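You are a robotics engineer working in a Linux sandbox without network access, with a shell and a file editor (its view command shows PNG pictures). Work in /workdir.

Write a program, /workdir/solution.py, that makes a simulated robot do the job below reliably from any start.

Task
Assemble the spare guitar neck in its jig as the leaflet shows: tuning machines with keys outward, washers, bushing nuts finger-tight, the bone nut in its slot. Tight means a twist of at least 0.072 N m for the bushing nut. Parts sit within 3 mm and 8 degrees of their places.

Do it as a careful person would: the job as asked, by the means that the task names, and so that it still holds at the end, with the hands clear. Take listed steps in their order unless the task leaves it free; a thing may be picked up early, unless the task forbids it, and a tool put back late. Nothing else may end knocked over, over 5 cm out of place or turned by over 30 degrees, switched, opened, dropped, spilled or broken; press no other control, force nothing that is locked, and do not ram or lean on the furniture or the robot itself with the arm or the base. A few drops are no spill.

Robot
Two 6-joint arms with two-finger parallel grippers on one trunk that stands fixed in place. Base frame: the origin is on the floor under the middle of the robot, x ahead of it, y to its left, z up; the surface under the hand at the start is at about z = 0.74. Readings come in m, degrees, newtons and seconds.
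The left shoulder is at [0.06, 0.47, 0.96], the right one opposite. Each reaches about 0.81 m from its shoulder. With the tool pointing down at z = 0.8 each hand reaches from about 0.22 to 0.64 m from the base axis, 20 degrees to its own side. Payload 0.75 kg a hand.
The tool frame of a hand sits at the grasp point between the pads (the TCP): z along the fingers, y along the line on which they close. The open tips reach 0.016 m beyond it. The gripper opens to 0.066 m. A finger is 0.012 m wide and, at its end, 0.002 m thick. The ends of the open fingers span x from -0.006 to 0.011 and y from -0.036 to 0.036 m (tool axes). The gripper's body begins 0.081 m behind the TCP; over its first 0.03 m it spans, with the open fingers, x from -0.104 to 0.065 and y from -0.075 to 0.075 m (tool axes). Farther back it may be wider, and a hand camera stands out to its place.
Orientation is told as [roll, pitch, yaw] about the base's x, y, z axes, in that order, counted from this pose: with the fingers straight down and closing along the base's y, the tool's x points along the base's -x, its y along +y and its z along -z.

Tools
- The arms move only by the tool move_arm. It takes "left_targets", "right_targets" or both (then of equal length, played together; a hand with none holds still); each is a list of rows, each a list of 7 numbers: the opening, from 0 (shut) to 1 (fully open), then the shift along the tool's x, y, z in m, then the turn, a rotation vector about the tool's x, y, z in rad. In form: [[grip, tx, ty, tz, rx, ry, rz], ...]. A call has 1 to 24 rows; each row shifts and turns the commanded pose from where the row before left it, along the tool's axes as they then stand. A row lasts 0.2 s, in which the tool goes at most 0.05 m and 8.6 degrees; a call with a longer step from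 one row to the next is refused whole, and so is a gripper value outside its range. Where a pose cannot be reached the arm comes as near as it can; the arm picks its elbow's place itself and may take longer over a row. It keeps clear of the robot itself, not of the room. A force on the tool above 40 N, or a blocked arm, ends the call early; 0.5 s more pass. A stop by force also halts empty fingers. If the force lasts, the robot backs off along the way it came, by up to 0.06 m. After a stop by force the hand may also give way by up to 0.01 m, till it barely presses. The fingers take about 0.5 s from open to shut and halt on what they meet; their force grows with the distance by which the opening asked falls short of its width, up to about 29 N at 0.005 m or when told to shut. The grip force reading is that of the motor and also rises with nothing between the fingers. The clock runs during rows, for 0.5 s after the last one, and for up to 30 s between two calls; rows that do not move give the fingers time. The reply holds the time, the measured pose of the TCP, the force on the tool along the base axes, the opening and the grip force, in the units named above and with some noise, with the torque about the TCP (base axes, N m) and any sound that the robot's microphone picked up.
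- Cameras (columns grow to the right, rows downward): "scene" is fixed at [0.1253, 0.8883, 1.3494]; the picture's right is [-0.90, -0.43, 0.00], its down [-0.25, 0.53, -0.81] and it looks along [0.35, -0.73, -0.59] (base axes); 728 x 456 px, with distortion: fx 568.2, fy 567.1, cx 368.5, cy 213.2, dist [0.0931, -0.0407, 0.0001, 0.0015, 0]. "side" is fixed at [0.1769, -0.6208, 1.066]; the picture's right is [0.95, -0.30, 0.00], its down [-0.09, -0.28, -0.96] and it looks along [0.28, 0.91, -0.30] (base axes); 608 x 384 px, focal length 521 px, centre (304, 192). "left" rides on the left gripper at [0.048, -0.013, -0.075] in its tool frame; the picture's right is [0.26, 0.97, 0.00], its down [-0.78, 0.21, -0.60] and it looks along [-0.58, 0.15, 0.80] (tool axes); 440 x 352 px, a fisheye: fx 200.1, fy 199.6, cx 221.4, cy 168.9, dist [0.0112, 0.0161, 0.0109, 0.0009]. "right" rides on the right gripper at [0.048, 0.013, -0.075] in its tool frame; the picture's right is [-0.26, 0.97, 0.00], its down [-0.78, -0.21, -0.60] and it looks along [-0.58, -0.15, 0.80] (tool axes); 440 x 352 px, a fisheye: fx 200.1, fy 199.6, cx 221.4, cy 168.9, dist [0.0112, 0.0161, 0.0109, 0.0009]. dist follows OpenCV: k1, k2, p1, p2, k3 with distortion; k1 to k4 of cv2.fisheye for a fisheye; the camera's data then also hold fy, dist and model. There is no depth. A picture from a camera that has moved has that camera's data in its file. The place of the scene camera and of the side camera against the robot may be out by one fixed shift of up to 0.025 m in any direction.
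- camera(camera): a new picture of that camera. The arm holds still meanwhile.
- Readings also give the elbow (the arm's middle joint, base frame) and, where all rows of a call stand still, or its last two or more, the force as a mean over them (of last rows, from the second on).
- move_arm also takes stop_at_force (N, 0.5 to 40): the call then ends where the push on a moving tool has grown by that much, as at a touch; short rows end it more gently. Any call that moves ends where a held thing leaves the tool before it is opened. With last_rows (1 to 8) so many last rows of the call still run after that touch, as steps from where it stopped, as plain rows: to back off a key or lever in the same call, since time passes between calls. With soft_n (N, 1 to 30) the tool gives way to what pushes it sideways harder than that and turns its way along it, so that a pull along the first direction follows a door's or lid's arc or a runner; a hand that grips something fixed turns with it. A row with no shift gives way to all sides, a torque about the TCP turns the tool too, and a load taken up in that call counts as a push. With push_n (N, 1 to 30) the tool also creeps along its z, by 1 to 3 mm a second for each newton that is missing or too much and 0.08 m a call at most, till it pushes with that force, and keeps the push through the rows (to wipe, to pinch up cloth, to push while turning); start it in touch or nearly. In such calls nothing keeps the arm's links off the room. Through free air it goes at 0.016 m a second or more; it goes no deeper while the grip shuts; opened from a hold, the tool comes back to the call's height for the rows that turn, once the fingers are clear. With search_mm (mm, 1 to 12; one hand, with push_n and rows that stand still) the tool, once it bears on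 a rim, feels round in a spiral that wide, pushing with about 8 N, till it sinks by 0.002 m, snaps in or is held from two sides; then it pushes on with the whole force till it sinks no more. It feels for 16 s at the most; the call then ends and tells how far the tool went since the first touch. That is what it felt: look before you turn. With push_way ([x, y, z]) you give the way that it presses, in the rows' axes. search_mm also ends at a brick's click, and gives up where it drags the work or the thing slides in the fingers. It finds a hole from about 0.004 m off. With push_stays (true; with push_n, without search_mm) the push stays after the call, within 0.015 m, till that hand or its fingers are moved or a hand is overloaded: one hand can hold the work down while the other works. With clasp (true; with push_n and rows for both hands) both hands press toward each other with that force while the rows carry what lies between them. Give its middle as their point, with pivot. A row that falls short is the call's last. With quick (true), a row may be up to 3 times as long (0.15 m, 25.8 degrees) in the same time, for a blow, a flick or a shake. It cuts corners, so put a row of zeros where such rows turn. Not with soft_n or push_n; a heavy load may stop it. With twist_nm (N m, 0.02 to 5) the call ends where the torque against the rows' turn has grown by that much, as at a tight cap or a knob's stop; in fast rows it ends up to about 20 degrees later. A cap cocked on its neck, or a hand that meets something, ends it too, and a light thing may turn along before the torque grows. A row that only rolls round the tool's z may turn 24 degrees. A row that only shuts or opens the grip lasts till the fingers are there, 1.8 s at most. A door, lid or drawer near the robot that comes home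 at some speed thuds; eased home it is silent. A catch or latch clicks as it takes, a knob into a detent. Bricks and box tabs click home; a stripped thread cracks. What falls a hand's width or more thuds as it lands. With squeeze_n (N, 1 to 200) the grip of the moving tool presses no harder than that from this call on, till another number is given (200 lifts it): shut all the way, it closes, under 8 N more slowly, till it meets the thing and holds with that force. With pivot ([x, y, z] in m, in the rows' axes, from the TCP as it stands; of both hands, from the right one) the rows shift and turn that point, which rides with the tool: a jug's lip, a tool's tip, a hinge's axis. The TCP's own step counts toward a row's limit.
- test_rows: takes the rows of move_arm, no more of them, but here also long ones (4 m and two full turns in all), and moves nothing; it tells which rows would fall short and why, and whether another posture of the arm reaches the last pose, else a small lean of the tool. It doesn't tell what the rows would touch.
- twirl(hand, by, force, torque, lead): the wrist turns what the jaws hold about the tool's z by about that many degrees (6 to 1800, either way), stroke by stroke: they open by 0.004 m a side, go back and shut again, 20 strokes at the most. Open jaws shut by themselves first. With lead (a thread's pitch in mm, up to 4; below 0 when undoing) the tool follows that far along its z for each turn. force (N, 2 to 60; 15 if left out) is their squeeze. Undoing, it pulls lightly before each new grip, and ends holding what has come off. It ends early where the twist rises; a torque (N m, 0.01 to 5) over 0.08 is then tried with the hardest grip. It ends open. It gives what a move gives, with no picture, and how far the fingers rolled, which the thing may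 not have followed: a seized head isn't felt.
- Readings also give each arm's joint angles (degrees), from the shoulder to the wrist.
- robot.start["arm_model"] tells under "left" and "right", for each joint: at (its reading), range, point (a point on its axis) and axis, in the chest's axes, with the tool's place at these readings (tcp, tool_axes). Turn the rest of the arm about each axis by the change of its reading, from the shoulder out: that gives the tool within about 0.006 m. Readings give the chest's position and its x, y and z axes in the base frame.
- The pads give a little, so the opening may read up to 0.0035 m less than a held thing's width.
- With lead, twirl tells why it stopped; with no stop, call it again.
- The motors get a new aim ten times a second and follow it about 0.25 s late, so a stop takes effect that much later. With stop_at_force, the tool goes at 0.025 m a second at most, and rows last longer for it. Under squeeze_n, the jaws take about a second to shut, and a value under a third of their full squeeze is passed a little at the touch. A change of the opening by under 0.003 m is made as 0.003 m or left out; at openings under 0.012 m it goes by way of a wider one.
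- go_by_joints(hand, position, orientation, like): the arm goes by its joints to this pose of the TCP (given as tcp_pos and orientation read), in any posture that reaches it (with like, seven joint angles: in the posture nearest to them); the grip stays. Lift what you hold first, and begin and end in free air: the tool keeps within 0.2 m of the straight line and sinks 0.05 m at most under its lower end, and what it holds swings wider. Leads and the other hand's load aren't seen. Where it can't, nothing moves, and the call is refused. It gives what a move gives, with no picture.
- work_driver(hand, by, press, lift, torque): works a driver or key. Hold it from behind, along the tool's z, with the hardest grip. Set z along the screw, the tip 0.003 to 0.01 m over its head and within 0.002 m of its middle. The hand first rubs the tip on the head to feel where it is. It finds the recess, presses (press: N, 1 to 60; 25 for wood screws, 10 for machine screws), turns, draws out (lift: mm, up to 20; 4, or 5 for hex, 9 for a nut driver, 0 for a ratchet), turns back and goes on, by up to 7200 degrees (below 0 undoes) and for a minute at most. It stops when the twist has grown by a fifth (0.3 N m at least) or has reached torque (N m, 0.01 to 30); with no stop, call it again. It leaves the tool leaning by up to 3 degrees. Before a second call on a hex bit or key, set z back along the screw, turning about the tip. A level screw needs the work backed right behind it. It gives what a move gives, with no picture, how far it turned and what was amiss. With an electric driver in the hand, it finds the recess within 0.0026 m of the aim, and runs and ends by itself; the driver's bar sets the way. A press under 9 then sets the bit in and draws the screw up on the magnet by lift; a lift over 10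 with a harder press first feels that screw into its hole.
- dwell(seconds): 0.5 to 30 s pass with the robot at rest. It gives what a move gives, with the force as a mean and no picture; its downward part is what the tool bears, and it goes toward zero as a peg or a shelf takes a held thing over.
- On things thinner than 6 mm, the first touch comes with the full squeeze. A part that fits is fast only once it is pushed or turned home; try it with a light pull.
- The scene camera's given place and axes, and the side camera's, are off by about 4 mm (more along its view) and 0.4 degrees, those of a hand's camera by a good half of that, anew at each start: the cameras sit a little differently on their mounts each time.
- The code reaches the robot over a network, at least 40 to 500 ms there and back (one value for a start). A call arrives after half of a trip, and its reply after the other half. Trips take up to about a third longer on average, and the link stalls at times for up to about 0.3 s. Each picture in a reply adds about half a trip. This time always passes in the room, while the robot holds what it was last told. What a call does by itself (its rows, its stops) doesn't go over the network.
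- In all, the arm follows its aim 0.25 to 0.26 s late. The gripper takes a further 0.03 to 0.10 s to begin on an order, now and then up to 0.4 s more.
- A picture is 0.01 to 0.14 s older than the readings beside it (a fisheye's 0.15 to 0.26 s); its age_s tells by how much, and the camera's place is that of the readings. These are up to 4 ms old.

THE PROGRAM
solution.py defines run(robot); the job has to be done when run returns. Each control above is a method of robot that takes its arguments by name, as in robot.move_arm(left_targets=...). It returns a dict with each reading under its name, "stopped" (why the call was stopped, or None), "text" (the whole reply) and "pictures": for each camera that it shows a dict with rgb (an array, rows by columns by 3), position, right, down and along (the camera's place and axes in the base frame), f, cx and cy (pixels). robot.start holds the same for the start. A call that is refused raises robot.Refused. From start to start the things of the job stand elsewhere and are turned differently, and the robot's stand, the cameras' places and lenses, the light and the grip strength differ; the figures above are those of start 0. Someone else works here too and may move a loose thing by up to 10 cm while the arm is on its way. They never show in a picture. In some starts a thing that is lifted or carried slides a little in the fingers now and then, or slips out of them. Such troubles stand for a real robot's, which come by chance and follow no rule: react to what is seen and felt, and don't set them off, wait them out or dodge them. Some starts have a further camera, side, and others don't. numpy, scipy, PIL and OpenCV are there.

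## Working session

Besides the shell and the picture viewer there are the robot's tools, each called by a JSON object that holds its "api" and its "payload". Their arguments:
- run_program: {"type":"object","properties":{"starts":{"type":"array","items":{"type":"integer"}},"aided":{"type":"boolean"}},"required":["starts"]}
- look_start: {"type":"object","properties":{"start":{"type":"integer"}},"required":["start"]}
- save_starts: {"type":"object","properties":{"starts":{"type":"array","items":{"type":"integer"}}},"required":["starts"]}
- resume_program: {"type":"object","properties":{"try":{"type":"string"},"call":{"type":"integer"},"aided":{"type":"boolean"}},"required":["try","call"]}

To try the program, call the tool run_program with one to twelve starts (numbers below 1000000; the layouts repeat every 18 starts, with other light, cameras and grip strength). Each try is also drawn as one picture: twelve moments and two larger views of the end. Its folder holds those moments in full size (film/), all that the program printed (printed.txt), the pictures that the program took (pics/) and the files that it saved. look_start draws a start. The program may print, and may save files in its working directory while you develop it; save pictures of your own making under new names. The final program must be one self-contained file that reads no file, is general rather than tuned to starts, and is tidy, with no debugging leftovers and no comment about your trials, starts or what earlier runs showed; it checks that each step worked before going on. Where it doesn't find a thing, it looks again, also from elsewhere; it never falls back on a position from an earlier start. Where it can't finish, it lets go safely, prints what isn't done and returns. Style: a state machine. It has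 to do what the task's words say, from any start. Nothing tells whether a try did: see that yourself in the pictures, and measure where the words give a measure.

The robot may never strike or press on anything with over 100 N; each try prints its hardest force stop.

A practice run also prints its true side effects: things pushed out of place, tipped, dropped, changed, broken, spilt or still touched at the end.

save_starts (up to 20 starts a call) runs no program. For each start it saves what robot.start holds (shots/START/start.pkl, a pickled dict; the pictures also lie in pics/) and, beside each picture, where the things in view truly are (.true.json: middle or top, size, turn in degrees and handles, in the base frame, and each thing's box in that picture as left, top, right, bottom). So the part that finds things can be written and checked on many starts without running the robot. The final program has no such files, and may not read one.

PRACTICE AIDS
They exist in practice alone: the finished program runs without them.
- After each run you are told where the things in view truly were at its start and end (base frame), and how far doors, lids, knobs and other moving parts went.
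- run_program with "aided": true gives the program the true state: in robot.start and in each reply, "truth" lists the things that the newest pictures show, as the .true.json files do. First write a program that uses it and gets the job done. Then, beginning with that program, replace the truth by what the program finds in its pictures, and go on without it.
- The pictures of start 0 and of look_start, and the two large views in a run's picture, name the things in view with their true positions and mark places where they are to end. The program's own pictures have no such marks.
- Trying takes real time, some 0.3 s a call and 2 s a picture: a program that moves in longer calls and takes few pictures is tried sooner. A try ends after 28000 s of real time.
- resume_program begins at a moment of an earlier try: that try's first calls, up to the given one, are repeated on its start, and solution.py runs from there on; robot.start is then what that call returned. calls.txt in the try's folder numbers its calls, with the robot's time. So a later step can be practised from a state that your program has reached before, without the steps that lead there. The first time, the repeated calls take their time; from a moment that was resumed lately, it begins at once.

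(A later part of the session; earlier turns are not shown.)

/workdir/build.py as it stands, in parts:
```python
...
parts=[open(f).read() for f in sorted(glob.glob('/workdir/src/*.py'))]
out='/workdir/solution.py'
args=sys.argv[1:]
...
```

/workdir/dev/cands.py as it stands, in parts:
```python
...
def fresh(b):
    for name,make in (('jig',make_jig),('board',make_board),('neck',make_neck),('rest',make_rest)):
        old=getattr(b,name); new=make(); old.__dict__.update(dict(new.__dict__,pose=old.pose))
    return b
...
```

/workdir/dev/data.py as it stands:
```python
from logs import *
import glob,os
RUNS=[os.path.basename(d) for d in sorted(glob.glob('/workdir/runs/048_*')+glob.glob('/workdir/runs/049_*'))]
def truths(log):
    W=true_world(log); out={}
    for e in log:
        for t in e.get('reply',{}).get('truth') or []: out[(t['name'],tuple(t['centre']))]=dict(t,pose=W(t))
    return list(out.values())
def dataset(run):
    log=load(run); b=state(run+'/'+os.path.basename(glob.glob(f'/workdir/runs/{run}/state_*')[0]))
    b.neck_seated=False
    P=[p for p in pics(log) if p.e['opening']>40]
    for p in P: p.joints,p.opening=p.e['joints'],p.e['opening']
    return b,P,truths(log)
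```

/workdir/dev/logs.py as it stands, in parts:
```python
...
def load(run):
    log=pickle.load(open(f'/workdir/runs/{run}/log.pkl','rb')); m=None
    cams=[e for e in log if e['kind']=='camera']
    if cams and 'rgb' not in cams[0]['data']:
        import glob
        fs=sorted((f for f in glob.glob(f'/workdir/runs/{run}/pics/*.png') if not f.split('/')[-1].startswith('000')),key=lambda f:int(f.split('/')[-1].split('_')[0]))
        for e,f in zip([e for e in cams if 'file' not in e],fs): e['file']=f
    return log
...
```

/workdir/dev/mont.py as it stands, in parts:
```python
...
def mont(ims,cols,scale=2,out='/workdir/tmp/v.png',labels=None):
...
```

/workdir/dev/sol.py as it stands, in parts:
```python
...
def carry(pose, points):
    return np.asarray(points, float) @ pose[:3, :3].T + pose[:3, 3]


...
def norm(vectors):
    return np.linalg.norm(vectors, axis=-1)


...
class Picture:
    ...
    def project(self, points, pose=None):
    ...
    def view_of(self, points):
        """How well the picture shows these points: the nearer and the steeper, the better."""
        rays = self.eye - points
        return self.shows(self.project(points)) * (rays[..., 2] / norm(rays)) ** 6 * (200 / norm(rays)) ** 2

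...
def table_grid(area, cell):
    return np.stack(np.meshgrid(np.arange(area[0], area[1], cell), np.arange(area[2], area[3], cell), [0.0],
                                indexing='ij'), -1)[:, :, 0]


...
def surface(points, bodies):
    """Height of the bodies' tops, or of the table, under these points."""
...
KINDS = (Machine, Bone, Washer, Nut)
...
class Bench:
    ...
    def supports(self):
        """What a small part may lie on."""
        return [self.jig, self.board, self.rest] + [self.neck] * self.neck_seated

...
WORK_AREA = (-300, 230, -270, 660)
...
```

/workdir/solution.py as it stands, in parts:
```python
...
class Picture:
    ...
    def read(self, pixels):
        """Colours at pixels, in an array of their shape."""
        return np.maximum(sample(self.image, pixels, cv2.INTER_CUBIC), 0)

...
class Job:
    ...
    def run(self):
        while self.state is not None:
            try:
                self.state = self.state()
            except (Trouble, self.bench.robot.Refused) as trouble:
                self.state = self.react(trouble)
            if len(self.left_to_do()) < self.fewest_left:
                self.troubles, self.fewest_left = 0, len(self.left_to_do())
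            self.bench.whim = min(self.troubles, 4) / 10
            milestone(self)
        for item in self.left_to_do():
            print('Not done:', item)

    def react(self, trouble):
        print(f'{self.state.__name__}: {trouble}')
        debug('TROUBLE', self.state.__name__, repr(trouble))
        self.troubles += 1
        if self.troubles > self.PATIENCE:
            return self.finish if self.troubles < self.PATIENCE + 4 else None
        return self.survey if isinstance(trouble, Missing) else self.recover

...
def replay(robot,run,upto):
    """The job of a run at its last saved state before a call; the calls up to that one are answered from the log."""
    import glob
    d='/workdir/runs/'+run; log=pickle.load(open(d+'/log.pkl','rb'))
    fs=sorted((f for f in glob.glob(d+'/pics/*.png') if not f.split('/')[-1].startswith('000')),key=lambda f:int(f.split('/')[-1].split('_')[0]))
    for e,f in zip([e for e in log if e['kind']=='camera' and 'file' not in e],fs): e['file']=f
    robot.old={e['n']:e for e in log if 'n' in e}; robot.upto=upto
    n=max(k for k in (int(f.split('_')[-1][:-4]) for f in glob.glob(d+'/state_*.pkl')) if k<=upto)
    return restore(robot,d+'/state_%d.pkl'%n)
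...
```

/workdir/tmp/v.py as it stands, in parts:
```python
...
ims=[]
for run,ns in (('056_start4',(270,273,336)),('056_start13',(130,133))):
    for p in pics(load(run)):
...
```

View /workdir/tmp/v.png

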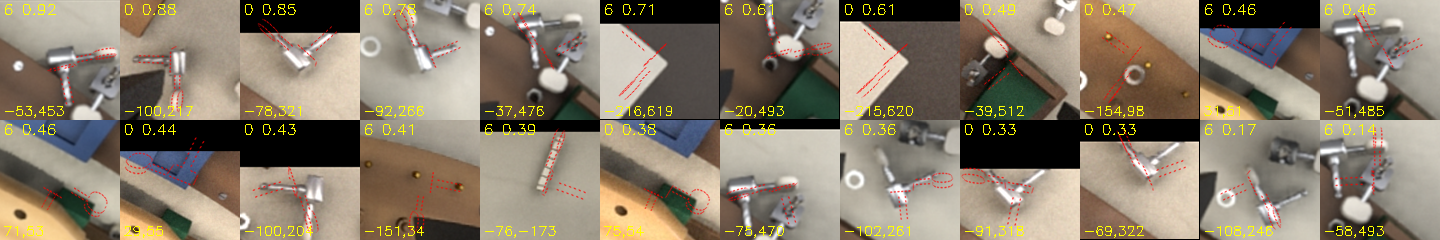

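```bash
cd /workdir; mkdir -p tmp/rp; cat > tmp/prof.py <<'E'
import pickle,glob,cProfile,pstats,os,sys,time
os.chdir('/workdir/tmp/rp')
src=open('/workdir/solution.py').read(); G={'__name__':'solx'}; exec(compile(src,'solution.py','exec'),G)
run='056_start13'; d='/workdir/runs/'+run; log=pickle.load(open(d+'/log.pkl','rb'))
fs=sorted((f for f in glob.glob(d+'/pics/*.png') if not f.split('/')[-1].startswith('000')),key=lambda f:int(f.split('/')[-1].split('_')[0]))
for e,f in zip([e for e in log if e['kind']=='camera'],fs): e['file']=f
class R:
    start=pickle.load(open('/workdir/shots/13/start.pkl','rb'))
    class Refused(Exception): pass
    def __getattr__(s,n):
        def f(**k): raise KeyboardInterrupt
        return f
r=G['Spy'](R()); r.old={e['n']:e for e in log if 'n' in e}; r.upto=int(sys.argv[1]); G['milestone']=lambda j:None
p=cProfile.Profile(); t=time.process_time(); p.enable()
try: G['Job'](r).run()
except BaseException as e: print(repr(e),r.n)
p.disable(); print('cpu',time.process_time()-t, 'clock',r.clock)
pstats.Stats(p).sort_stats('cumtime').print_stats(45)
E
python3 tmp/prof.py 850 2>&1 | cut -c1-130 | grep -v "^$"; ls -la --time-style=full-iso runs/056_start13/ | head -20; tail -3 runs/056_start13/calls.txt
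```

```text
machines: the fingers have lost a tuning machine
neck: the neck is not where it should be
neck: the neck is not where it should be
washers: a washer is not where it was
KeyboardInterrupt() 850
cpu 407.952705362 clock 1556.0
         68381426 function calls (68255460 primitive calls) in 490.479 seconds
   Ordered by: cumulative time
   List reduced from 674 to 45 due to restriction <45>
   ncalls  tottime  percall  cumtime  percall filename:lineno(function)
        1    0.001    0.001  490.420  490.420 solution.py:2493(run)
        3    0.032    0.011  295.572   98.524 solution.py:2466(find_parts)
    70066    3.074    0.000  292.469    0.004 solution.py:1153(outline_scores)
   115513   40.133    0.000  285.341    0.002 solution.py:1138(edge_evidence)
     1777    3.969    0.002  284.824    0.160 solution.py:2441(recognise)
        4    0.000    0.000  173.361   43.340 solution.py:2579(search)
        2    0.001    0.001  173.361   86.680 solution.py:2388(search_near)
        1    0.000    0.000  140.115  140.115 solution.py:2532(survey)
        1    0.001    0.001  140.115  140.115 solution.py:2375(survey)
       12    0.000    0.000  103.461    8.622 solution.py:2537(machines)
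  6329482   87.691    0.000   87.691    0.000 {method 'reduce' of 'numpy.ufunc' objects}
    27280    0.915    0.000   82.808    0.003 solution.py:1452(merit)
   363856   36.758    0.000   73.742    0.000 solution.py:137(project)
   115513   13.007    0.000   66.888    0.001 solution.py:1127(seen_from)
       11    0.001    0.000   65.731    5.976 solution.py:1777(rearrange)
      124    0.005    0.000   65.294    0.527 solution.py:1554(takings)
117533/108437    0.567    0.000   64.535    0.001 {built-in method builtins.max}
       12    0.002    0.000   63.685    5.307 solution.py:1579(in_the_way)
154559/39148    0.269    0.000   61.187    0.002 {built-in method builtins.min}
    16398    3.731    0.000   60.954    0.004 solution.py:1423(room)
    28361    0.276    0.000   60.915    0.002 solution.py:1459(<genexpr>)
       18    0.003    0.000   58.351    3.242 solution.py:1791(fetch)
    17062   11.279    0.001   54.352    0.003 solution.py:323(clearance)
   115492    2.882    0.000   49.745    0.000 solution.py:184(edges)
     4746    0.137    0.000   46.296    0.010 solution.py:1465(best_turn)
    21589    0.080    0.000   45.502    0.002 solution.py:1468(<genexpr>)
      293    0.022    0.000   45.163    0.154 solution.py:1470(ways)
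      720    1.888    0.003   43.895    0.061 solution.py:1158(fit_outline)
   930258    3.058    0.000   41.813    0.000 solution.py:89(norm)
   357343   21.278    0.000   38.272    0.000 solution.py:262(crossing)
        7    0.000    0.000   37.728    5.390 solution.py:1867(fit_machine)
       20    0.303    0.015   37.074    1.854 solution.py:1542(pinches)
       23    0.007    0.000   33.065    1.438 solution.py:1700(pick)
      195    0.003    0.000   31.283    0.160 solution.py:1375(look)
   118215    2.825    0.000   27.510    0.000 solution.py:95(sample)
     2020    0.015    0.000   27.287    0.014 solution.py:1558(<lambda>)
      218    0.005    0.000   27.153    0.125 solution.py:2634(_absorb2)
      218    0.095    0.000   26.890    0.123 solution.py:727(absorb_edges)
        8    0.000    0.000   25.158    3.145 solution.py:2553(washers)
        7    0.001    0.000   25.158    3.594 solution.py:2091(fit_washer)
  1763092    1.957    0.000   24.354    0.000 {method 'max' of 'numpy.ndarray' objects}
      282    2.437    0.009   24.051    0.085 solution.py:166(_tensor)
       22    0.009    0.000   23.491    1.068 solution.py:1590(choose)
total 29120
drwxr-xr-x   4 agent agent    4096 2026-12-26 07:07:08.325345828 +0000 .
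drwxr-xr-x 105 agent agent    4096 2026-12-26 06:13:16.157490981 +0000 ..
-rw-r--r--   1 agent agent   21971 1970-01-01 00:00:00.000000000 +0000 calls.txt
-rw-r--r--   1 agent agent   19850 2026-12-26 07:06:18.693348057 +0000 debug.txt
drwxr-xr-x   2 agent agent    4096 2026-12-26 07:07:05.233345966 +0000 film
-rw-r--r--   1 agent agent 1387518 1970-01-01 00:00:00.000000000 +0000 film.png
-rw-r--r--   1 agent agent 4097505 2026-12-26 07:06:21.577752497 +0000 log.pkl
drwxr-xr-x   2 agent agent   20480 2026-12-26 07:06:15.414053338 +0000 pics
-rw-r--r--   1 agent agent     473 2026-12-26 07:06:21.441347933 +0000 printed.txt
-rw-r--r--   1 agent agent  136807 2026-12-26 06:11:43.487685216 +0000 solution.py
-rw-r--r--   1 agent agent  619013 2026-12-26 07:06:00.201348887 +0000 state_1003.pkl
-rw-r--r--   1 agent agent  618858 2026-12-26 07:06:15.845348184 +0000 state_1006.pkl
-rw-r--r--   1 agent agent  619283 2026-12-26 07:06:17.129348127 +0000 state_1008.pkl
-rw-r--r--   1 agent agent  619279 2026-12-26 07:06:18.377348071 +0000 state_1010.pkl
-rw-r--r--   1 agent agent  615595 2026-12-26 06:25:19.761458484 +0000 state_118.pkl
-rw-r--r--   1 agent agent  613295 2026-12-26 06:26:11.573456158 +0000 state_133.pkl
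-rw-r--r--   1 agent agent  615855 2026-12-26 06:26:15.193455995 +0000 state_137.pkl
-rw-r--r--   1 agent agent  616494 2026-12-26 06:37:34.317425496 +0000 state_142.pkl
-rw-r--r--   1 agent agent  616521 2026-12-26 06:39:09.161421237 +0000 state_175.pkl
1011 1866.8 s move_arm
1012 1867.9 s move_arm
1013 1872.5 s move_arm
```

```bash
cd /workdir; cat > tmp/a.py <<'E'
from cands import *
import time
def cmap(bench,pictures,area):
    grid = table_grid(area, 1.5)
    grid[..., 2] = surface(grid, bench.supports())
    sums, weights = 0.0, 1e-6
    for picture in pictures:
        weight = cv2.erode(picture.view_of(grid + 8 * Z), np.ones((7, 7)))
        clutter = cv2.remap(picture.clutter(), picture.project(grid + 8 * Z).astype(np.float32), None, cv2.INTER_LINEAR)
        sums, weights = sums + weight * np.log(clutter + 0.01), weights + weight
    return grid,np.exp(sums/weights)*(weights>.03)
K={k.NAME:k for k in KINDS}; ims=[]
for r in RUNS[::2]+['056_start13']:
    if r.startswith('056'): break
    b,P,T=dataset(r); fresh(b); t=time.time(); g,c=cmap(b,P,WORK_AREA); t=time.time()-t
    line={}
    for th in T:
        if th['name'] in K:
            m=carry(th['pose'],(-14.2 if th['name']=='tuning machine' else 0,0,0)); near=norm(g[...,:2]-m[:2])<2.5
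            line.setdefault(th['name'][:2],[]).append(int(1000*c[near].max()))
    print(r,'%.1f'%t,{k:sorted(v) for k,v in line.items()},[int((c>t).sum()/100) for t in(.037,.045,.06)])
    ims.append(cv2.applyColorMap(np.uint8(np.clip(c*2500,0,255)),cv2.COLORMAP_JET))
mont(ims[:4],2,1.1)
E
dev/py tmp/a.py
```

```text
048_start11 5.0 {'tu': [25, 25, 33, 38, 41, 47], 'wa': [85, 117, 127, 130, 138, 142], 'bo': [48], 'bu': [133, 176]} [218, 146, 78]
048_start3 5.6 {'tu': [24, 25, 29, 29, 30, 38], 'wa': [47, 62, 110, 117, 135, 139], 'bo': [47], 'bu': [154, 156]} [174, 115, 54]
049_start116 5.1 {'tu': [25, 31, 32, 34, 35, 54], 'wa': [86, 89, 100, 111, 133, 136], 'bo': [49], 'bu': [179, 203]} [241, 159, 82]
049_start174 6.6 {'tu': [26, 28, 30, 36, 37, 46], 'wa': [59, 75, 109, 112, 125, 156], 'bo': [47], 'bu': [166, 186, 219]} [238, 163, 86]
049_start212 6.6 {'tu': [20, 30, 31, 31, 33, 33], 'wa': [85, 86, 92, 101, 118, 120], 'bo': [46], 'bu': [146, 147]} [205, 134, 64]
049_start269 5.3 {'tu': [21, 24, 27, 31, 33, 33], 'wa': [87, 90, 132, 144, 147, 189], 'bo': [39], 'bu': [136, 150, 175]} [202, 137, 72]
049_start76 7.5 {'tu': [23, 37, 37, 38, 53, 58], 'wa': [83, 86, 98, 103, 133, 167], 'bo': [43], 'bu': [148, 229]} [289, 205, 114]
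```

View /workdir/tmp/v.png

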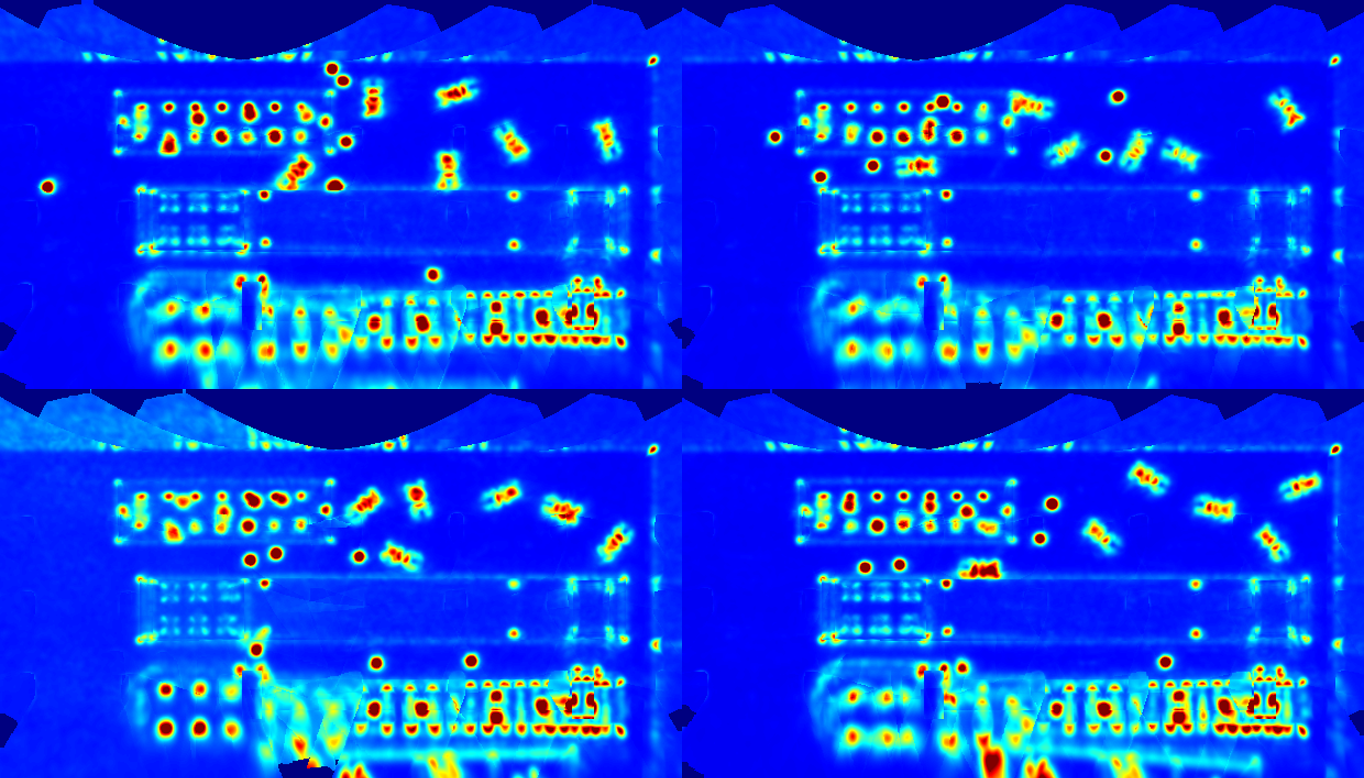

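```bash
cd /workdir; wc -l src/*; cat src/a_geometry.py src/b_kit.py
```

```text
   220 src/a_geometry.py
   281 src/b_kit.py
   292 src/c_hand.py
   312 src/d_arm.py
   301 src/e_parts.py
   280 src/f_shop.py
   241 src/g_skills.py
   151 src/h_neck.py
   172 src/i_fasten.py
    65 src/j_bone.py
   134 src/k_survey.py
    79 src/l_finder.py
   129 src/m_job.py
  2657 total
"""Assemble the spare guitar neck in its jig.

Lengths are in millimetres and poses are 4 x 4 matrices. The world frame is the jig's: its origin lies on the
table under the middle of the pocket plate, y points to the heel's cradle and z up.
"""
import copy
import functools
import itertools

import cv2
import numpy as np
from scipy.optimize import linear_sum_assignment
from scipy.spatial.transform import Rotation

X, Y, Z = np.eye(3)


class Trouble(Exception):
    """A step did not work out; it may be tried again."""


class Stopped(Trouble):
    """The robot ended a move early."""


class Missing(Trouble):
    """No part of the kind that comes next is known."""


# ---------------------------------------------------------------- poses

def shift(x=0.0, y=0.0, z=0.0):
    pose = np.eye(4)
    pose[:3, 3] = x, y, z
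    return pose


def turn(axis, degrees):
    pose = np.eye(4)
    pose[:3, :3] = cv2.Rodrigues(np.radians(degrees) * np.asarray(axis, float))[0]
    return pose


def inverse(pose):
    result = np.eye(4)
    result[:3, :3] = pose[:3, :3].T
    result[:3, 3] = -pose[:3, 3] @ pose[:3, :3]
    return result


def carry(pose, points):
    return np.asarray(points, float) @ pose[:3, :3].T + pose[:3, 3]


def carry_all(poses, points):
    return points @ poses[:, :3, :3].transpose(0, 2, 1) + poses[:, None, :3, 3]


def nudge(pose, step):
    """Shift a pose and turn it about its own origin; the six numbers are along the outer axes."""
    result = pose.copy()
    result[:3, :3] = cv2.Rodrigues(np.asarray(step[3:], float))[0] @ pose[:3, :3]
    result[:3, 3] += step[:3]
    return result


def step_between(start, end):
    """The step with which nudge takes start to end."""
    return np.r_[end[:3, 3] - start[:3, 3], Rotation.from_matrix(end[:3, :3] @ start[:3, :3].T).as_rotvec()]


def heading(pose):
    return np.degrees(np.arctan2(pose[1, 0], pose[0, 0]))


def tilt_of(pose):
    return np.degrees(np.arccos(np.clip(pose[2, 2], -1, 1)))


def wrap(degrees, period=360.0):
    return (degrees + period / 2) % period - period / 2


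def upright(x, y, z, yaw=0.0):
    return shift(x, y, z) @ turn(Z, yaw)


def pointing(yaw, lean):
    """A tool that points down and, by lean degrees, toward yaw. The fingers close across that way."""
    return turn(Z, yaw) @ turn(Y, 180 - lean)


def norm(vectors):
    return np.linalg.norm(vectors, axis=-1)


# ---------------------------------------------------------------- pictures

def sample(image, pixels, interpolation):
    flat = np.asarray(pixels, np.float32).reshape(-1, 2)
    padded = np.resize(flat, (-(-len(flat) // 512), 512, 2))
    values = cv2.remap(image, padded, None, interpolation, borderMode=cv2.BORDER_REPLICATE)
    return values.reshape(-1, 3)[:len(flat)].reshape(np.shape(pixels)[:-1] + (3,))


class Picture:
    """One picture with its lens and the pose of its camera."""

    def __init__(self, data):
        self.image = np.asarray(data['rgb'], np.float32)
        self.focal = np.array([data['f'], data.get('fy', data['f'])])
        self.centre = np.array([data['cx'], data['cy']]) - 0.5
        self.fisheye = data.get('model') == 'fisheye'
        self.distortion = data.get('dist', [0.0] * 5)
        self.pose = shift(*1000 * np.array(data['position']))
        self.pose[:3, :3] = Rotation.from_matrix(np.array([data['right'], data['down'], data['along']]).T).as_matrix()
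        rows, columns = np.indices(self.image.shape[:2])
        self.clear = np.hypot(columns - self.centre[0], rows - self.centre[1]) < (
            1.11 * self.focal[0] if self.fisheye else np.inf)
        self.gain = self._gain()

    @property
    def eye(self):
        return self.pose[:3, 3]

    def _gain(self):
        """Logarithm of the exposure and colour cast, read off the pale table."""
        pixels = self.image[::3, ::3].reshape(-1, 3)
        logs = np.log(pixels + 8)
        warmth, light = logs[:, 0] - logs[:, 2], logs.mean(1)
        pale = (light > np.percentile(light, 60)) & (warmth > -0.1) & (warmth < 0.42) & (pixels.max(1) < 250)
        if pale.sum() < 100:
            return np.zeros(3)
        pale &= (warmth >= np.percentile(warmth[pale], 30)) & (light >= np.percentile(light[pale], 30))
        return np.median(logs[pale], 0) - COLOURS['table']

    def _bend(self, angle):
        k, square = self.distortion, angle * angle
        return 1 + square * (k[0] + square * (k[1] + square * (k[2] + square * k[3])))

    def project(self, points, pose=None):
        pose = self.pose if pose is None else pose
        local = (np.asarray(points, float) - pose[:3, 3]) @ pose[:3, :3]
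        if self.fisheye:
            radius = norm(local[..., :2]) + 1e-9
            angle = np.arctan2(radius, local[..., 2])
            return local[..., :2] * (angle * self._bend(angle) / radius)[..., None] * self.focal + self.centre
        flat = np.clip(local[..., :2] / np.maximum(local[..., 2:], 1e-6), -1, 1)
        square = (flat * flat).sum(-1, keepdims=True)
        return flat * (1 + square * (self.distortion[0] + square * self.distortion[1])) * self.focal + self.centre

    def rays(self, pixels):
        """Directions of sight through pixels of a hand's camera."""
        flat = (np.asarray(pixels, float) - self.centre) / self.focal
        radius = norm(flat) + 1e-9
        angle = radius
        for _ in range(5):
            angle = radius / self._bend(np.minimum(angle, 1.5))
        local = np.concatenate([flat * (np.sin(angle) / radius)[..., None], np.cos(angle)[..., None]], -1)
        return local @ self.pose[:3, :3].T

    def on_level(self, pixels, height):
        rays = self.rays(pixels)
        return self.eye + rays * ((height - self.eye[2]) / rays[..., 2:])

    def read(self, pixels):
        """Colours at pixels, in an array of their shape."""
        return np.maximum(sample(self.image, pixels, cv2.INTER_CUBIC), 0)

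    @functools.lru_cache(6)
    def _tensor(self):
        logs = cv2.GaussianBlur(np.log(self.image + 30), (0, 0), 0.6)
        logs = cv2.resize(logs, None, fx=2, fy=2, interpolation=cv2.INTER_CUBIC)
        right, down = (cv2.Sobel(logs, -1, *order, scale=0.25) for order in ((1, 0), (0, 1)))
        return np.stack([(right * right).mean(2), (right * down).mean(2), (down * down).mean(2)], -1)

    def clutter(self):
        """How strongly edges run in all directions near each pixel, as they do on a small part."""
        tensor = cv2.GaussianBlur(cv2.resize(self._tensor(), None, fx=0.5, fy=0.5, interpolation=cv2.INTER_AREA), (0, 0), 3)
        right, both, down = tensor.transpose(2, 0, 1)
        return np.sqrt(np.maximum((right + down) / 2 - np.hypot((right - down) / 2, both), 0))

    def view_of(self, points):
        """How well the picture shows these points: the nearer and the steeper, the better."""
        rays = self.eye - points
        return self.shows(self.project(points)) * (rays[..., 2] / norm(rays)) ** 6 * (200 / norm(rays)) ** 2

    def edges(self, pixels):
        """Products of the slopes of brightness at pixels: right by right, right by down and down by down."""
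        return sample(self._tensor(), 2 * pixels + 0.5, cv2.INTER_LINEAR)

    def balance(self, colours):
        """Logarithms of colours, freed from exposure and cast."""
        return np.log(colours + 8) - self.gain

    def shows(self, pixels, border=3):
        height, width = self.clear.shape
        columns, rows = np.rint(pixels[..., 0]).astype(int), np.rint(pixels[..., 1]).astype(int)
        inside = (columns >= border) & (columns < width - border) & (rows >= border) & (rows < height - border)
        return inside & self.clear[np.clip(rows, 0, height - 1), np.clip(columns, 0, width - 1)]

    def gradient(self, points, normals, pose=None):
        """How far the image of each point goes along its normal for a step of one mm along x, y and z."""
        pixels = self.project(points, pose)
        return np.stack([((self.project(points + 0.01 * axis, pose) - pixels) * normals).sum(-1) * 100
                         for axis in (X, Y, Z)], -1)


def colour_distance(logs, expected):
    """Squared distance of balanced colours, which forgives shade more than hue."""
    difference = logs - expected
    shade = difference.mean(-1)
    return ((difference - shade[..., None]) ** 2).sum(-1) / 0.16 ** 2 + (shade / 0.55) ** 2


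def summit(values, index):
    """Where, between the samples, the peak near index lies in each row of values."""
    rows = np.arange(len(index))
    before, peak, after = values[rows, index - 1], values[rows, index], values[rows, index + 1]
    return index + np.clip(0.5 * (before - after) / np.minimum(before - 2 * peak + after, -1e-6), -1, 1)


# ---------------------------------------------------------------- the kit's shapes

COLOURS = {name: np.log(np.array(rgb) + 8.0) for name, rgb in dict(
    table=(215, 205, 180), jig=(135, 90, 60), board=(180, 120, 65), plate=(58, 84, 138), maple=(238, 192, 118),
    rosewood=(78, 52, 46), felt=(36, 92, 52), hole=(60, 52, 48), plank=(125, 85, 45)).items()}

POSTS = [(x, y) for x in (23.0, -23.0) for y in (40.0, 0.0, -40.0)]
PLATE_TOP, POCKET_FLOOR, POCKET_HALF = 22.0, 19.4, 10.3
BOARD_TOP, PEG_SHOULDER, PEDESTAL = 7.7, 16.0, 15.3
REST_TOP = 22.0
HEAD_THICKNESS = 12.8
NECK_SEATED = shift(z=31.0)
SLOT, SLOT_FLOOR, LIP_TOP, FRETBOARD_TOP = (95.0, 100.3), 18.0, 21.2, 23.5


def pocket_pose(post):
    return upright(*post, POCKET_FLOOR, 0 if post[0] > 0 else 180)


def rectangle(x0, x1, y0, y1):
    return np.array([[x0, y0], [x1, y0], [x1, y1], [x0, y1]], float)


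def circle(radius, count=12):
    angles = np.arange(count) * 2 * np.pi / count
    return radius * np.c_[np.cos(angles), np.sin(angles)]


class Prism:
    """An upright convex prism; a pit is one that is cut into the top of its host."""

    def __init__(self, outline, bottom, top, material=None, edges='', host=None):
        self.outline, self.bottom, self.top = np.asarray(outline, float), bottom, top
        self.material, self.host = material, host
        sides = np.roll(self.outline, -1, 0) - self.outline
        walls = np.c_[sides[:, 1], -sides[:, 0], np.zeros(len(sides))] / norm(sides)[:, None]
        self.normals = np.r_[[Z, -Z], walls]
        self.levels = np.r_[top, -bottom, (walls[:, :2] * self.outline).sum(1)]
        self.upper, self.lower = (np.c_[self.outline, np.full(len(sides), level)] for level in (top, bottom))
        pairs = {'t': (self.upper, np.roll(self.upper, -1, 0)), 'b': (self.lower, np.roll(self.lower, -1, 0)),
                 'v': (self.lower, self.upper)}
        self.edges = [edge for kind in edges for edge in zip(*pairs[kind])]

    def crossing(self, eye, rays):
        """Distance and face at which each ray enters, and the same where it leaves."""
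        slope = rays @ self.normals.T
        distance = (self.levels - self.normals @ eye) / np.where(np.abs(slope) < 1e-12, 1e-12, slope)
        entries, exits = np.where(slope < 0, distance, -np.inf), np.where(slope >= 0, distance, np.inf)
        return entries.max(1), entries.argmax(1), exits.min(1), exits.argmin(1)


class Body:
    """A rigid thing made of prisms, with points strewn along the edges by which it is tracked.

    Its details are not tracked: they are obstacles and, if their material is named, surfaces that parts may lie on.
    """

    def __init__(self, prisms, details=(), screws=()):
        self.prisms, self.screws, self.pose = prisms, screws, np.eye(4)
        self.solids = [prism for prism in prisms if prism.host is None] + list(details)
        self.corners = np.concatenate([np.r_[prism.lower, prism.upper] for prism in self.solids])
        points, ways = [np.zeros((0, 3))], [np.zeros((0, 3))]
        for start, end in (edge for prism in prisms for edge in prism.edges):
            count = int(np.ceil(norm(end - start)))
            points.append(start + (end - start) * (np.arange(count)[:, None] + 0.5) / count)
            ways.append(np.tile((end - start) / count, (count, 1)))
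        self.points, self.ways = np.concatenate(points), np.concatenate(ways)


def make_jig():
    plate = Prism(rectangle(-40, 40, -62, 62), 10, PLATE_TOP, 'plate', 'tbv')
    pocket = rectangle(-POCKET_HALF, POCKET_HALF, -POCKET_HALF, POCKET_HALF)
    return Body([Prism(rectangle(-42, 42, -79.8, 582.2), 0, 10, 'jig', 'tbv'), plate,
                 Prism(rectangle(-40, 40, 511, 560.5), 10, 29.4, 'felt', 'tbv'),
                 Prism(rectangle(-40, -32.7, 511, 560.5), 29.4, 42.6, 'jig', 'tbv'),
                 Prism(rectangle(32.7, 40, 511, 560.5), 29.4, 42.6, 'jig', 'tbv')]
                + [Prism(pocket + post, POCKET_FLOOR, PLATE_TOP, 'plate', 'tb', plate) for post in POSTS],
                [Prism(rectangle(-41, 41, -79, 581), 10, 12, 'jig'), Prism(rectangle(-39, 39, 512, 560), 29, 31, 'felt')],
                [(x, y) for x in (-33, 33) for y in (90.2, 430.5)])


def make_board():
    """The parts board with its brass pins, its stepped pegs and the bone nut's pedestal."""
    rows = np.arange(-75, 106, 36)
    return Body([Prism(rectangle(-40, 40, -145, 145), 0, BOARD_TOP, 'board', 'tbv')],
                [Prism(circle(radius, 8) + (x, y), BOARD_TOP, top) for y in rows
                 for x, radius, top in ((-20, 2.3, 16), (20, 5.5, PEG_SHOULDER), (20, 3.3, 21))]
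                + [Prism(rectangle(-9, 9, -118, -108), BOARD_TOP, 15)], [(0, -138.2), (0, 138.2)])


def make_neck():
    """The neck's origin lies under the headstock, in the middle of its six holes."""
    half = [(25.5, -83.4), (38.2, -66.2), (38.8, -15), (37.3, 57.8), (21.8, 89.8)]
    head = Prism([(0, -90.2)] + half + [(-x, y) for x, y in half[::-1]], 0, HEAD_THICKNESS, 'maple', 'tb')
    fretboard = [(21, SLOT[1]), (27.7, 570.7), (-27.7, 570.7), (-21, SLOT[1])]
    shaft = [(21, 89.8)] + fretboard[1:3] + [(-21, 89.8)]
    return Body([head, Prism(fretboard, SLOT_FLOOR, FRETBOARD_TOP, 'rosewood', 't'), Prism(shaft, 6, SLOT_FLOOR, 'maple'),
                 Prism(rectangle(-21, 21, 91.5, SLOT[0]), SLOT_FLOOR, LIP_TOP, 'rosewood')])


def make_rest():
    return Body([Prism(rectangle(-33, 33, 60, 87), 0, REST_TOP, 'felt'),
                 Prism(rectangle(-33, 33, 510, 540), 0, REST_TOP, 'felt'),
                 Prism(rectangle(-21, 21, 85, 515), 0, 6, 'plank')])


def clearance(points, room, bodies):
    """How much more room than they need the points have from the bodies, up to 10 mm."""
    least = 10.0
    for body in bodies:
        local = carry(inverse(body.pose), points)
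        low, high = local.min(0) - least - np.max(room), local.max(0) + least + np.max(room)
        for prism in body.solids:
            if (prism.upper.max(0) > low).all() and (prism.lower.min(0) < high).all():
                least = min(least, ((local @ prism.normals.T - prism.levels).max(1) - room).min())
    return least


def trace(bodies, eye, rays):
    """Number of the face that each ray meets (0 for the table), its colour and its distance."""
    distance = np.where(rays[:, 2] < -1e-3, eye[2] / np.maximum(-rays[:, 2], 1e-3), np.inf)
    face, colour = np.zeros(len(rays), int), np.tile(COLOURS['table'], (len(rays), 1))
    numbers = {}
    for body in bodies:
        local_eye, local_rays = carry(inverse(body.pose), eye), rays @ body.pose[:3, :3]
        for prism in body.prisms:
            numbers[prism] = number = 32 * (len(numbers) + 1)
            if prism.host is None:
                near, entry, far, _ = prism.crossing(local_eye, local_rays)
                met = (near < far) & (near > 0) & (near < distance)
                distance[met], face[met] = near[met], number + entry[met]
                colour[met] = COLOURS[prism.material] - 0.45 * (entry[met, None] > 0)
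            else:
                over = np.flatnonzero(face == numbers[prism.host])
                near, entry, far, way_out = prism.crossing(local_eye, local_rays[over])
                met = (near < far) & (entry == 0)
                face[over[met]] = number + way_out[met] * (prism.material != 'hole')
                colour[over[met]] = COLOURS[prism.material] - 0.2 - 0.6 * (way_out[met, None] > 1)
    return face, colour, distance


def visible_edges(picture, bodies, spacing=5.0, room=3.0):
    """Points on the bodies' edges that the picture should show well, with the colours on either side."""
    points = np.concatenate([carry(body.pose, body.points) for body in bodies])
    ways = np.concatenate([body.ways @ body.pose[:3, :3].T for body in bodies])
    owner = np.concatenate([np.full(len(body.points), index) for index, body in enumerate(bodies)])
    pixels = picture.project(points)
    along = picture.project(points + ways) - pixels
    length = norm(along) + 1e-9
    chosen = np.diff(np.floor(np.cumsum(np.minimum(length, spacing)) / spacing), prepend=-1) > 0
    chosen &= picture.shows(pixels, 5)
    points, owner, pixels = points[chosen], owner[chosen], pixels[chosen]
    normals = along[chosen, ::-1] / length[chosen, None] * [-1, 1]
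    across = np.array([-room, -room / 2, -0.15, 0.15, room / 2, room])
    rays = picture.rays(pixels[:, None] + across[:, None] * normals[:, None]).reshape(-1, 3)
    face, colour, distance = trace(bodies, picture.eye, rays)
    face, colour, distance = face.reshape(-1, 6), colour.reshape(-1, 6, 3), distance.reshape(-1, 6)
    good = (face[:, :3] == face[:, 2:3]).all(1) & (face[:, 3:] == face[:, 3:4]).all(1) & (face[:, 2] != face[:, 3])
    good &= np.abs(colour[:, 1] - colour[:, 4]).max(1) > 0.1
    good &= np.abs(distance[:, 2:4].min(1) - norm(points - picture.eye)) < 5
    return points[good], owner[good], pixels[good], normals[good], colour[good, 1], colour[good, 4]


def match_edges(picture, pixels, normals, before, after, reach):
    """How far along its normal each edge is found, and how much that is to be trusted."""
    across = np.arange(-reach - 3, reach + 3.01, 0.5)
    line = pixels[:, None] + across[:, None] * normals[:, None]
    sideways = 1.5 * (normals[:, ::-1] * [1, -1])[:, None]
    profile = (picture.read(line - sideways) + picture.read(line) + picture.read(line + sideways)) / 3
    logs = picture.balance(profile)

    def mean(values, offsets):
        return sum(values[:, 6 + offset:len(across) - 6 + offset] for offset in offsets) / len(offsets)

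    first, second = mean(logs, (-5, -4, -3)), mean(logs, (3, 4, 5))
    likeness = np.exp(-0.25 * (colour_distance(first, before[:, None]) + colour_distance(second, after[:, None])))
    change = (after - before)[:, None]
    likeness *= np.clip(((second - first) * change).sum(2) / (change ** 2).sum(2) / 0.6, 0, 1)
    way = np.exp(after) - np.exp(before)
    slope = ((mean(profile, (1, 2)) - mean(profile, (-2, -1))) * (way / norm(way)[:, None])[:, None]).sum(2)
    inner, places = slope[:, 1:-1], across[7:-7]
    peaks = (inner > slope[:, :-2]) & (inner >= slope[:, 2:]) & (inner > 4)
    score = peaks * likeness[:, 1:-1] * np.sqrt(np.maximum(inner, 0)) * np.exp(-0.5 * (places / (0.8 * reach)) ** 2)
    best, rows = score.argmax(1) + 1, np.arange(len(pixels))
    trust = np.minimum(1, 2 * likeness[rows, best]) * np.clip(slope[rows, best] / 25, 0.1, 1)
    trust *= (score.max(1) > 0) & (likeness[rows, best] > 0.12)
    return across[6] + 0.5 * summit(slope, best), trust


def align(picture, bodies, covariance):
    """Move the camera and the bodies, whose steps have this covariance, till their edges lie on the picture's.

    Returns the steps, the information that the picture gave on them and the share of each body's edges that fit.
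    """
    starts = [picture.pose] + [body.pose for body in bodies]
    prior = np.linalg.inv(covariance + 1e-12 * np.eye(len(covariance)))
    steps, reach, rounds = np.zeros(len(prior)), None, 0
    while rounds < 2:
        points, owner, pixels, normals, before, after = visible_edges(picture, bodies)
        if len(points) < 12:
            return steps, 0 * prior, [(0, 0)] * len(bodies)
        slope = picture.gradient(points, normals)
        jacobian = np.hstack([-slope, -np.cross(points - picture.eye, slope)]
                             + [np.c_[slope, np.cross(points - body.pose[:3, 3], slope)] * (owner == index)[:, None]
                                for index, body in enumerate(bodies)])
        spread = np.percentile(np.sqrt(((jacobian @ covariance) * jacobian).sum(1)), 90)
        reach = np.clip(round(3 * spread), 3, 30) if reach is None else max(round(0.6 * reach), 3)
        rounds += reach == 3
        found, trust = match_edges(picture, pixels, normals, before, after, reach)
        change = np.zeros(len(prior))
        for scale in np.geomspace(reach, max(0.5, reach / 6), 8):
            weights = trust / (1 + ((found - jacobian @ change) / scale) ** 2) ** 2 / scale ** 2
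            information = jacobian.T @ (jacobian * weights[:, None])
            change = np.linalg.solve(information + prior, jacobian.T @ (weights * found) - prior @ steps)
        steps = steps + change
        for index, thing in enumerate([picture] + bodies):
            thing.pose = nudge(starts[index], steps[6 * index:6 * index + 6])
    fits = (trust > 0) & (np.abs(found - jacobian @ change) < 0.8)
    return steps, information, [(fits[owner == index].sum(), (owner == index).sum()) for index in range(len(bodies))]


def likeness_map(pictures, points, material):
    """How much the pictures show a material's colour at these points."""
    sums, weights = 0.3 * 0.02, 0.02
    for picture in pictures:
        pixels = picture.project(points)
        weight = picture.view_of(points) if picture.fisheye else picture.shows(pixels)
        sums = sums + weight * np.exp(-0.25 * colour_distance(picture.balance(picture.read(pixels)), COLOURS[material]))
        weights = weights + weight
    return (sums / weights).astype(np.float32)


def table_grid(area, cell):
    return np.stack(np.meshgrid(np.arange(area[0], area[1], cell), np.arange(area[2], area[3], cell), [0.0],
                                indexing='ij'), -1)[:, :, 0]


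def search_body(pictures, body, level, area, yaws, taken=(), cell=4.0):
    """Slide and turn the colours of a body's top faces over the pictures, past the places that other bodies take.

    Returns the score and the pose of the best place.
    """
    grid = table_grid(area, cell)
    solids = sorted((prism for prism in body.prisms if prism.host is None and prism.edges), key=lambda prism: prism.top)
    free = surface(grid, taken) == 0
    layers = [likeness_map(pictures, grid, 'table')]
    layers += [likeness_map(pictures, grid + (level + prism.top) * Z, prism.material) * free for prism in solids]
    corners = np.concatenate([prism.upper for prism in solids])
    middle = (corners.min(0) + corners.max(0)) / 2 * [1, 1, 0]

    def best_place(yaw):
        pose = turn(Z, yaw) @ shift(*-middle)
        half = np.ceil(np.abs(carry(pose, corners)[:, :2]).max(0) / cell).astype(int) + 4
        labels = np.zeros(2 * half + 1, np.uint8)
        for index, prism in enumerate(solids):
            outline = np.rint(16 * (carry(pose, prism.upper)[:, :2] / cell + half)[:, ::-1]).astype(np.int32)
            cv2.fillConvexPoly(labels, outline, index + 1, shift=4)
        masks = [(labels == 0) & (cv2.dilate(labels, np.ones((7, 7))) > 0)]
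        masks += [labels == index + 1 for index in range(len(solids))]
        shares, score = np.sqrt([mask.sum() for mask in masks]), 1.0
        for layer, mask, share in zip(layers, masks, shares):
            mean = cv2.filter2D(layer, -1, mask.astype(np.float32) / max(share ** 2, 1), borderType=cv2.BORDER_CONSTANT)
            score = score * (np.maximum(mean, 0) + 0.02) ** (share / shares.sum())
        return float(score.max()), shift(*grid[np.unravel_index(score.argmax(), score.shape)] + level * Z) @ pose

    rough = max(map(best_place, yaws), key=lambda entry: entry[0])
    return max(map(best_place, heading(rough[1]) + np.arange(-3, 3.1, 0.5)), key=lambda entry: entry[0])


def surface(points, bodies):
    """Height of the bodies' tops, or of the table, under these points."""
    heights = np.zeros(np.shape(points)[:-1])
    for body in bodies:
        local = carry(inverse(body.pose), points)
        for prism in body.solids:
            if prism.material:
                inside = (local @ prism.normals[2:].T - prism.levels[2:]).max(-1) < 0
                heights = np.maximum(heights, inside * (body.pose[2, 3] + prism.top))
    return heights
```

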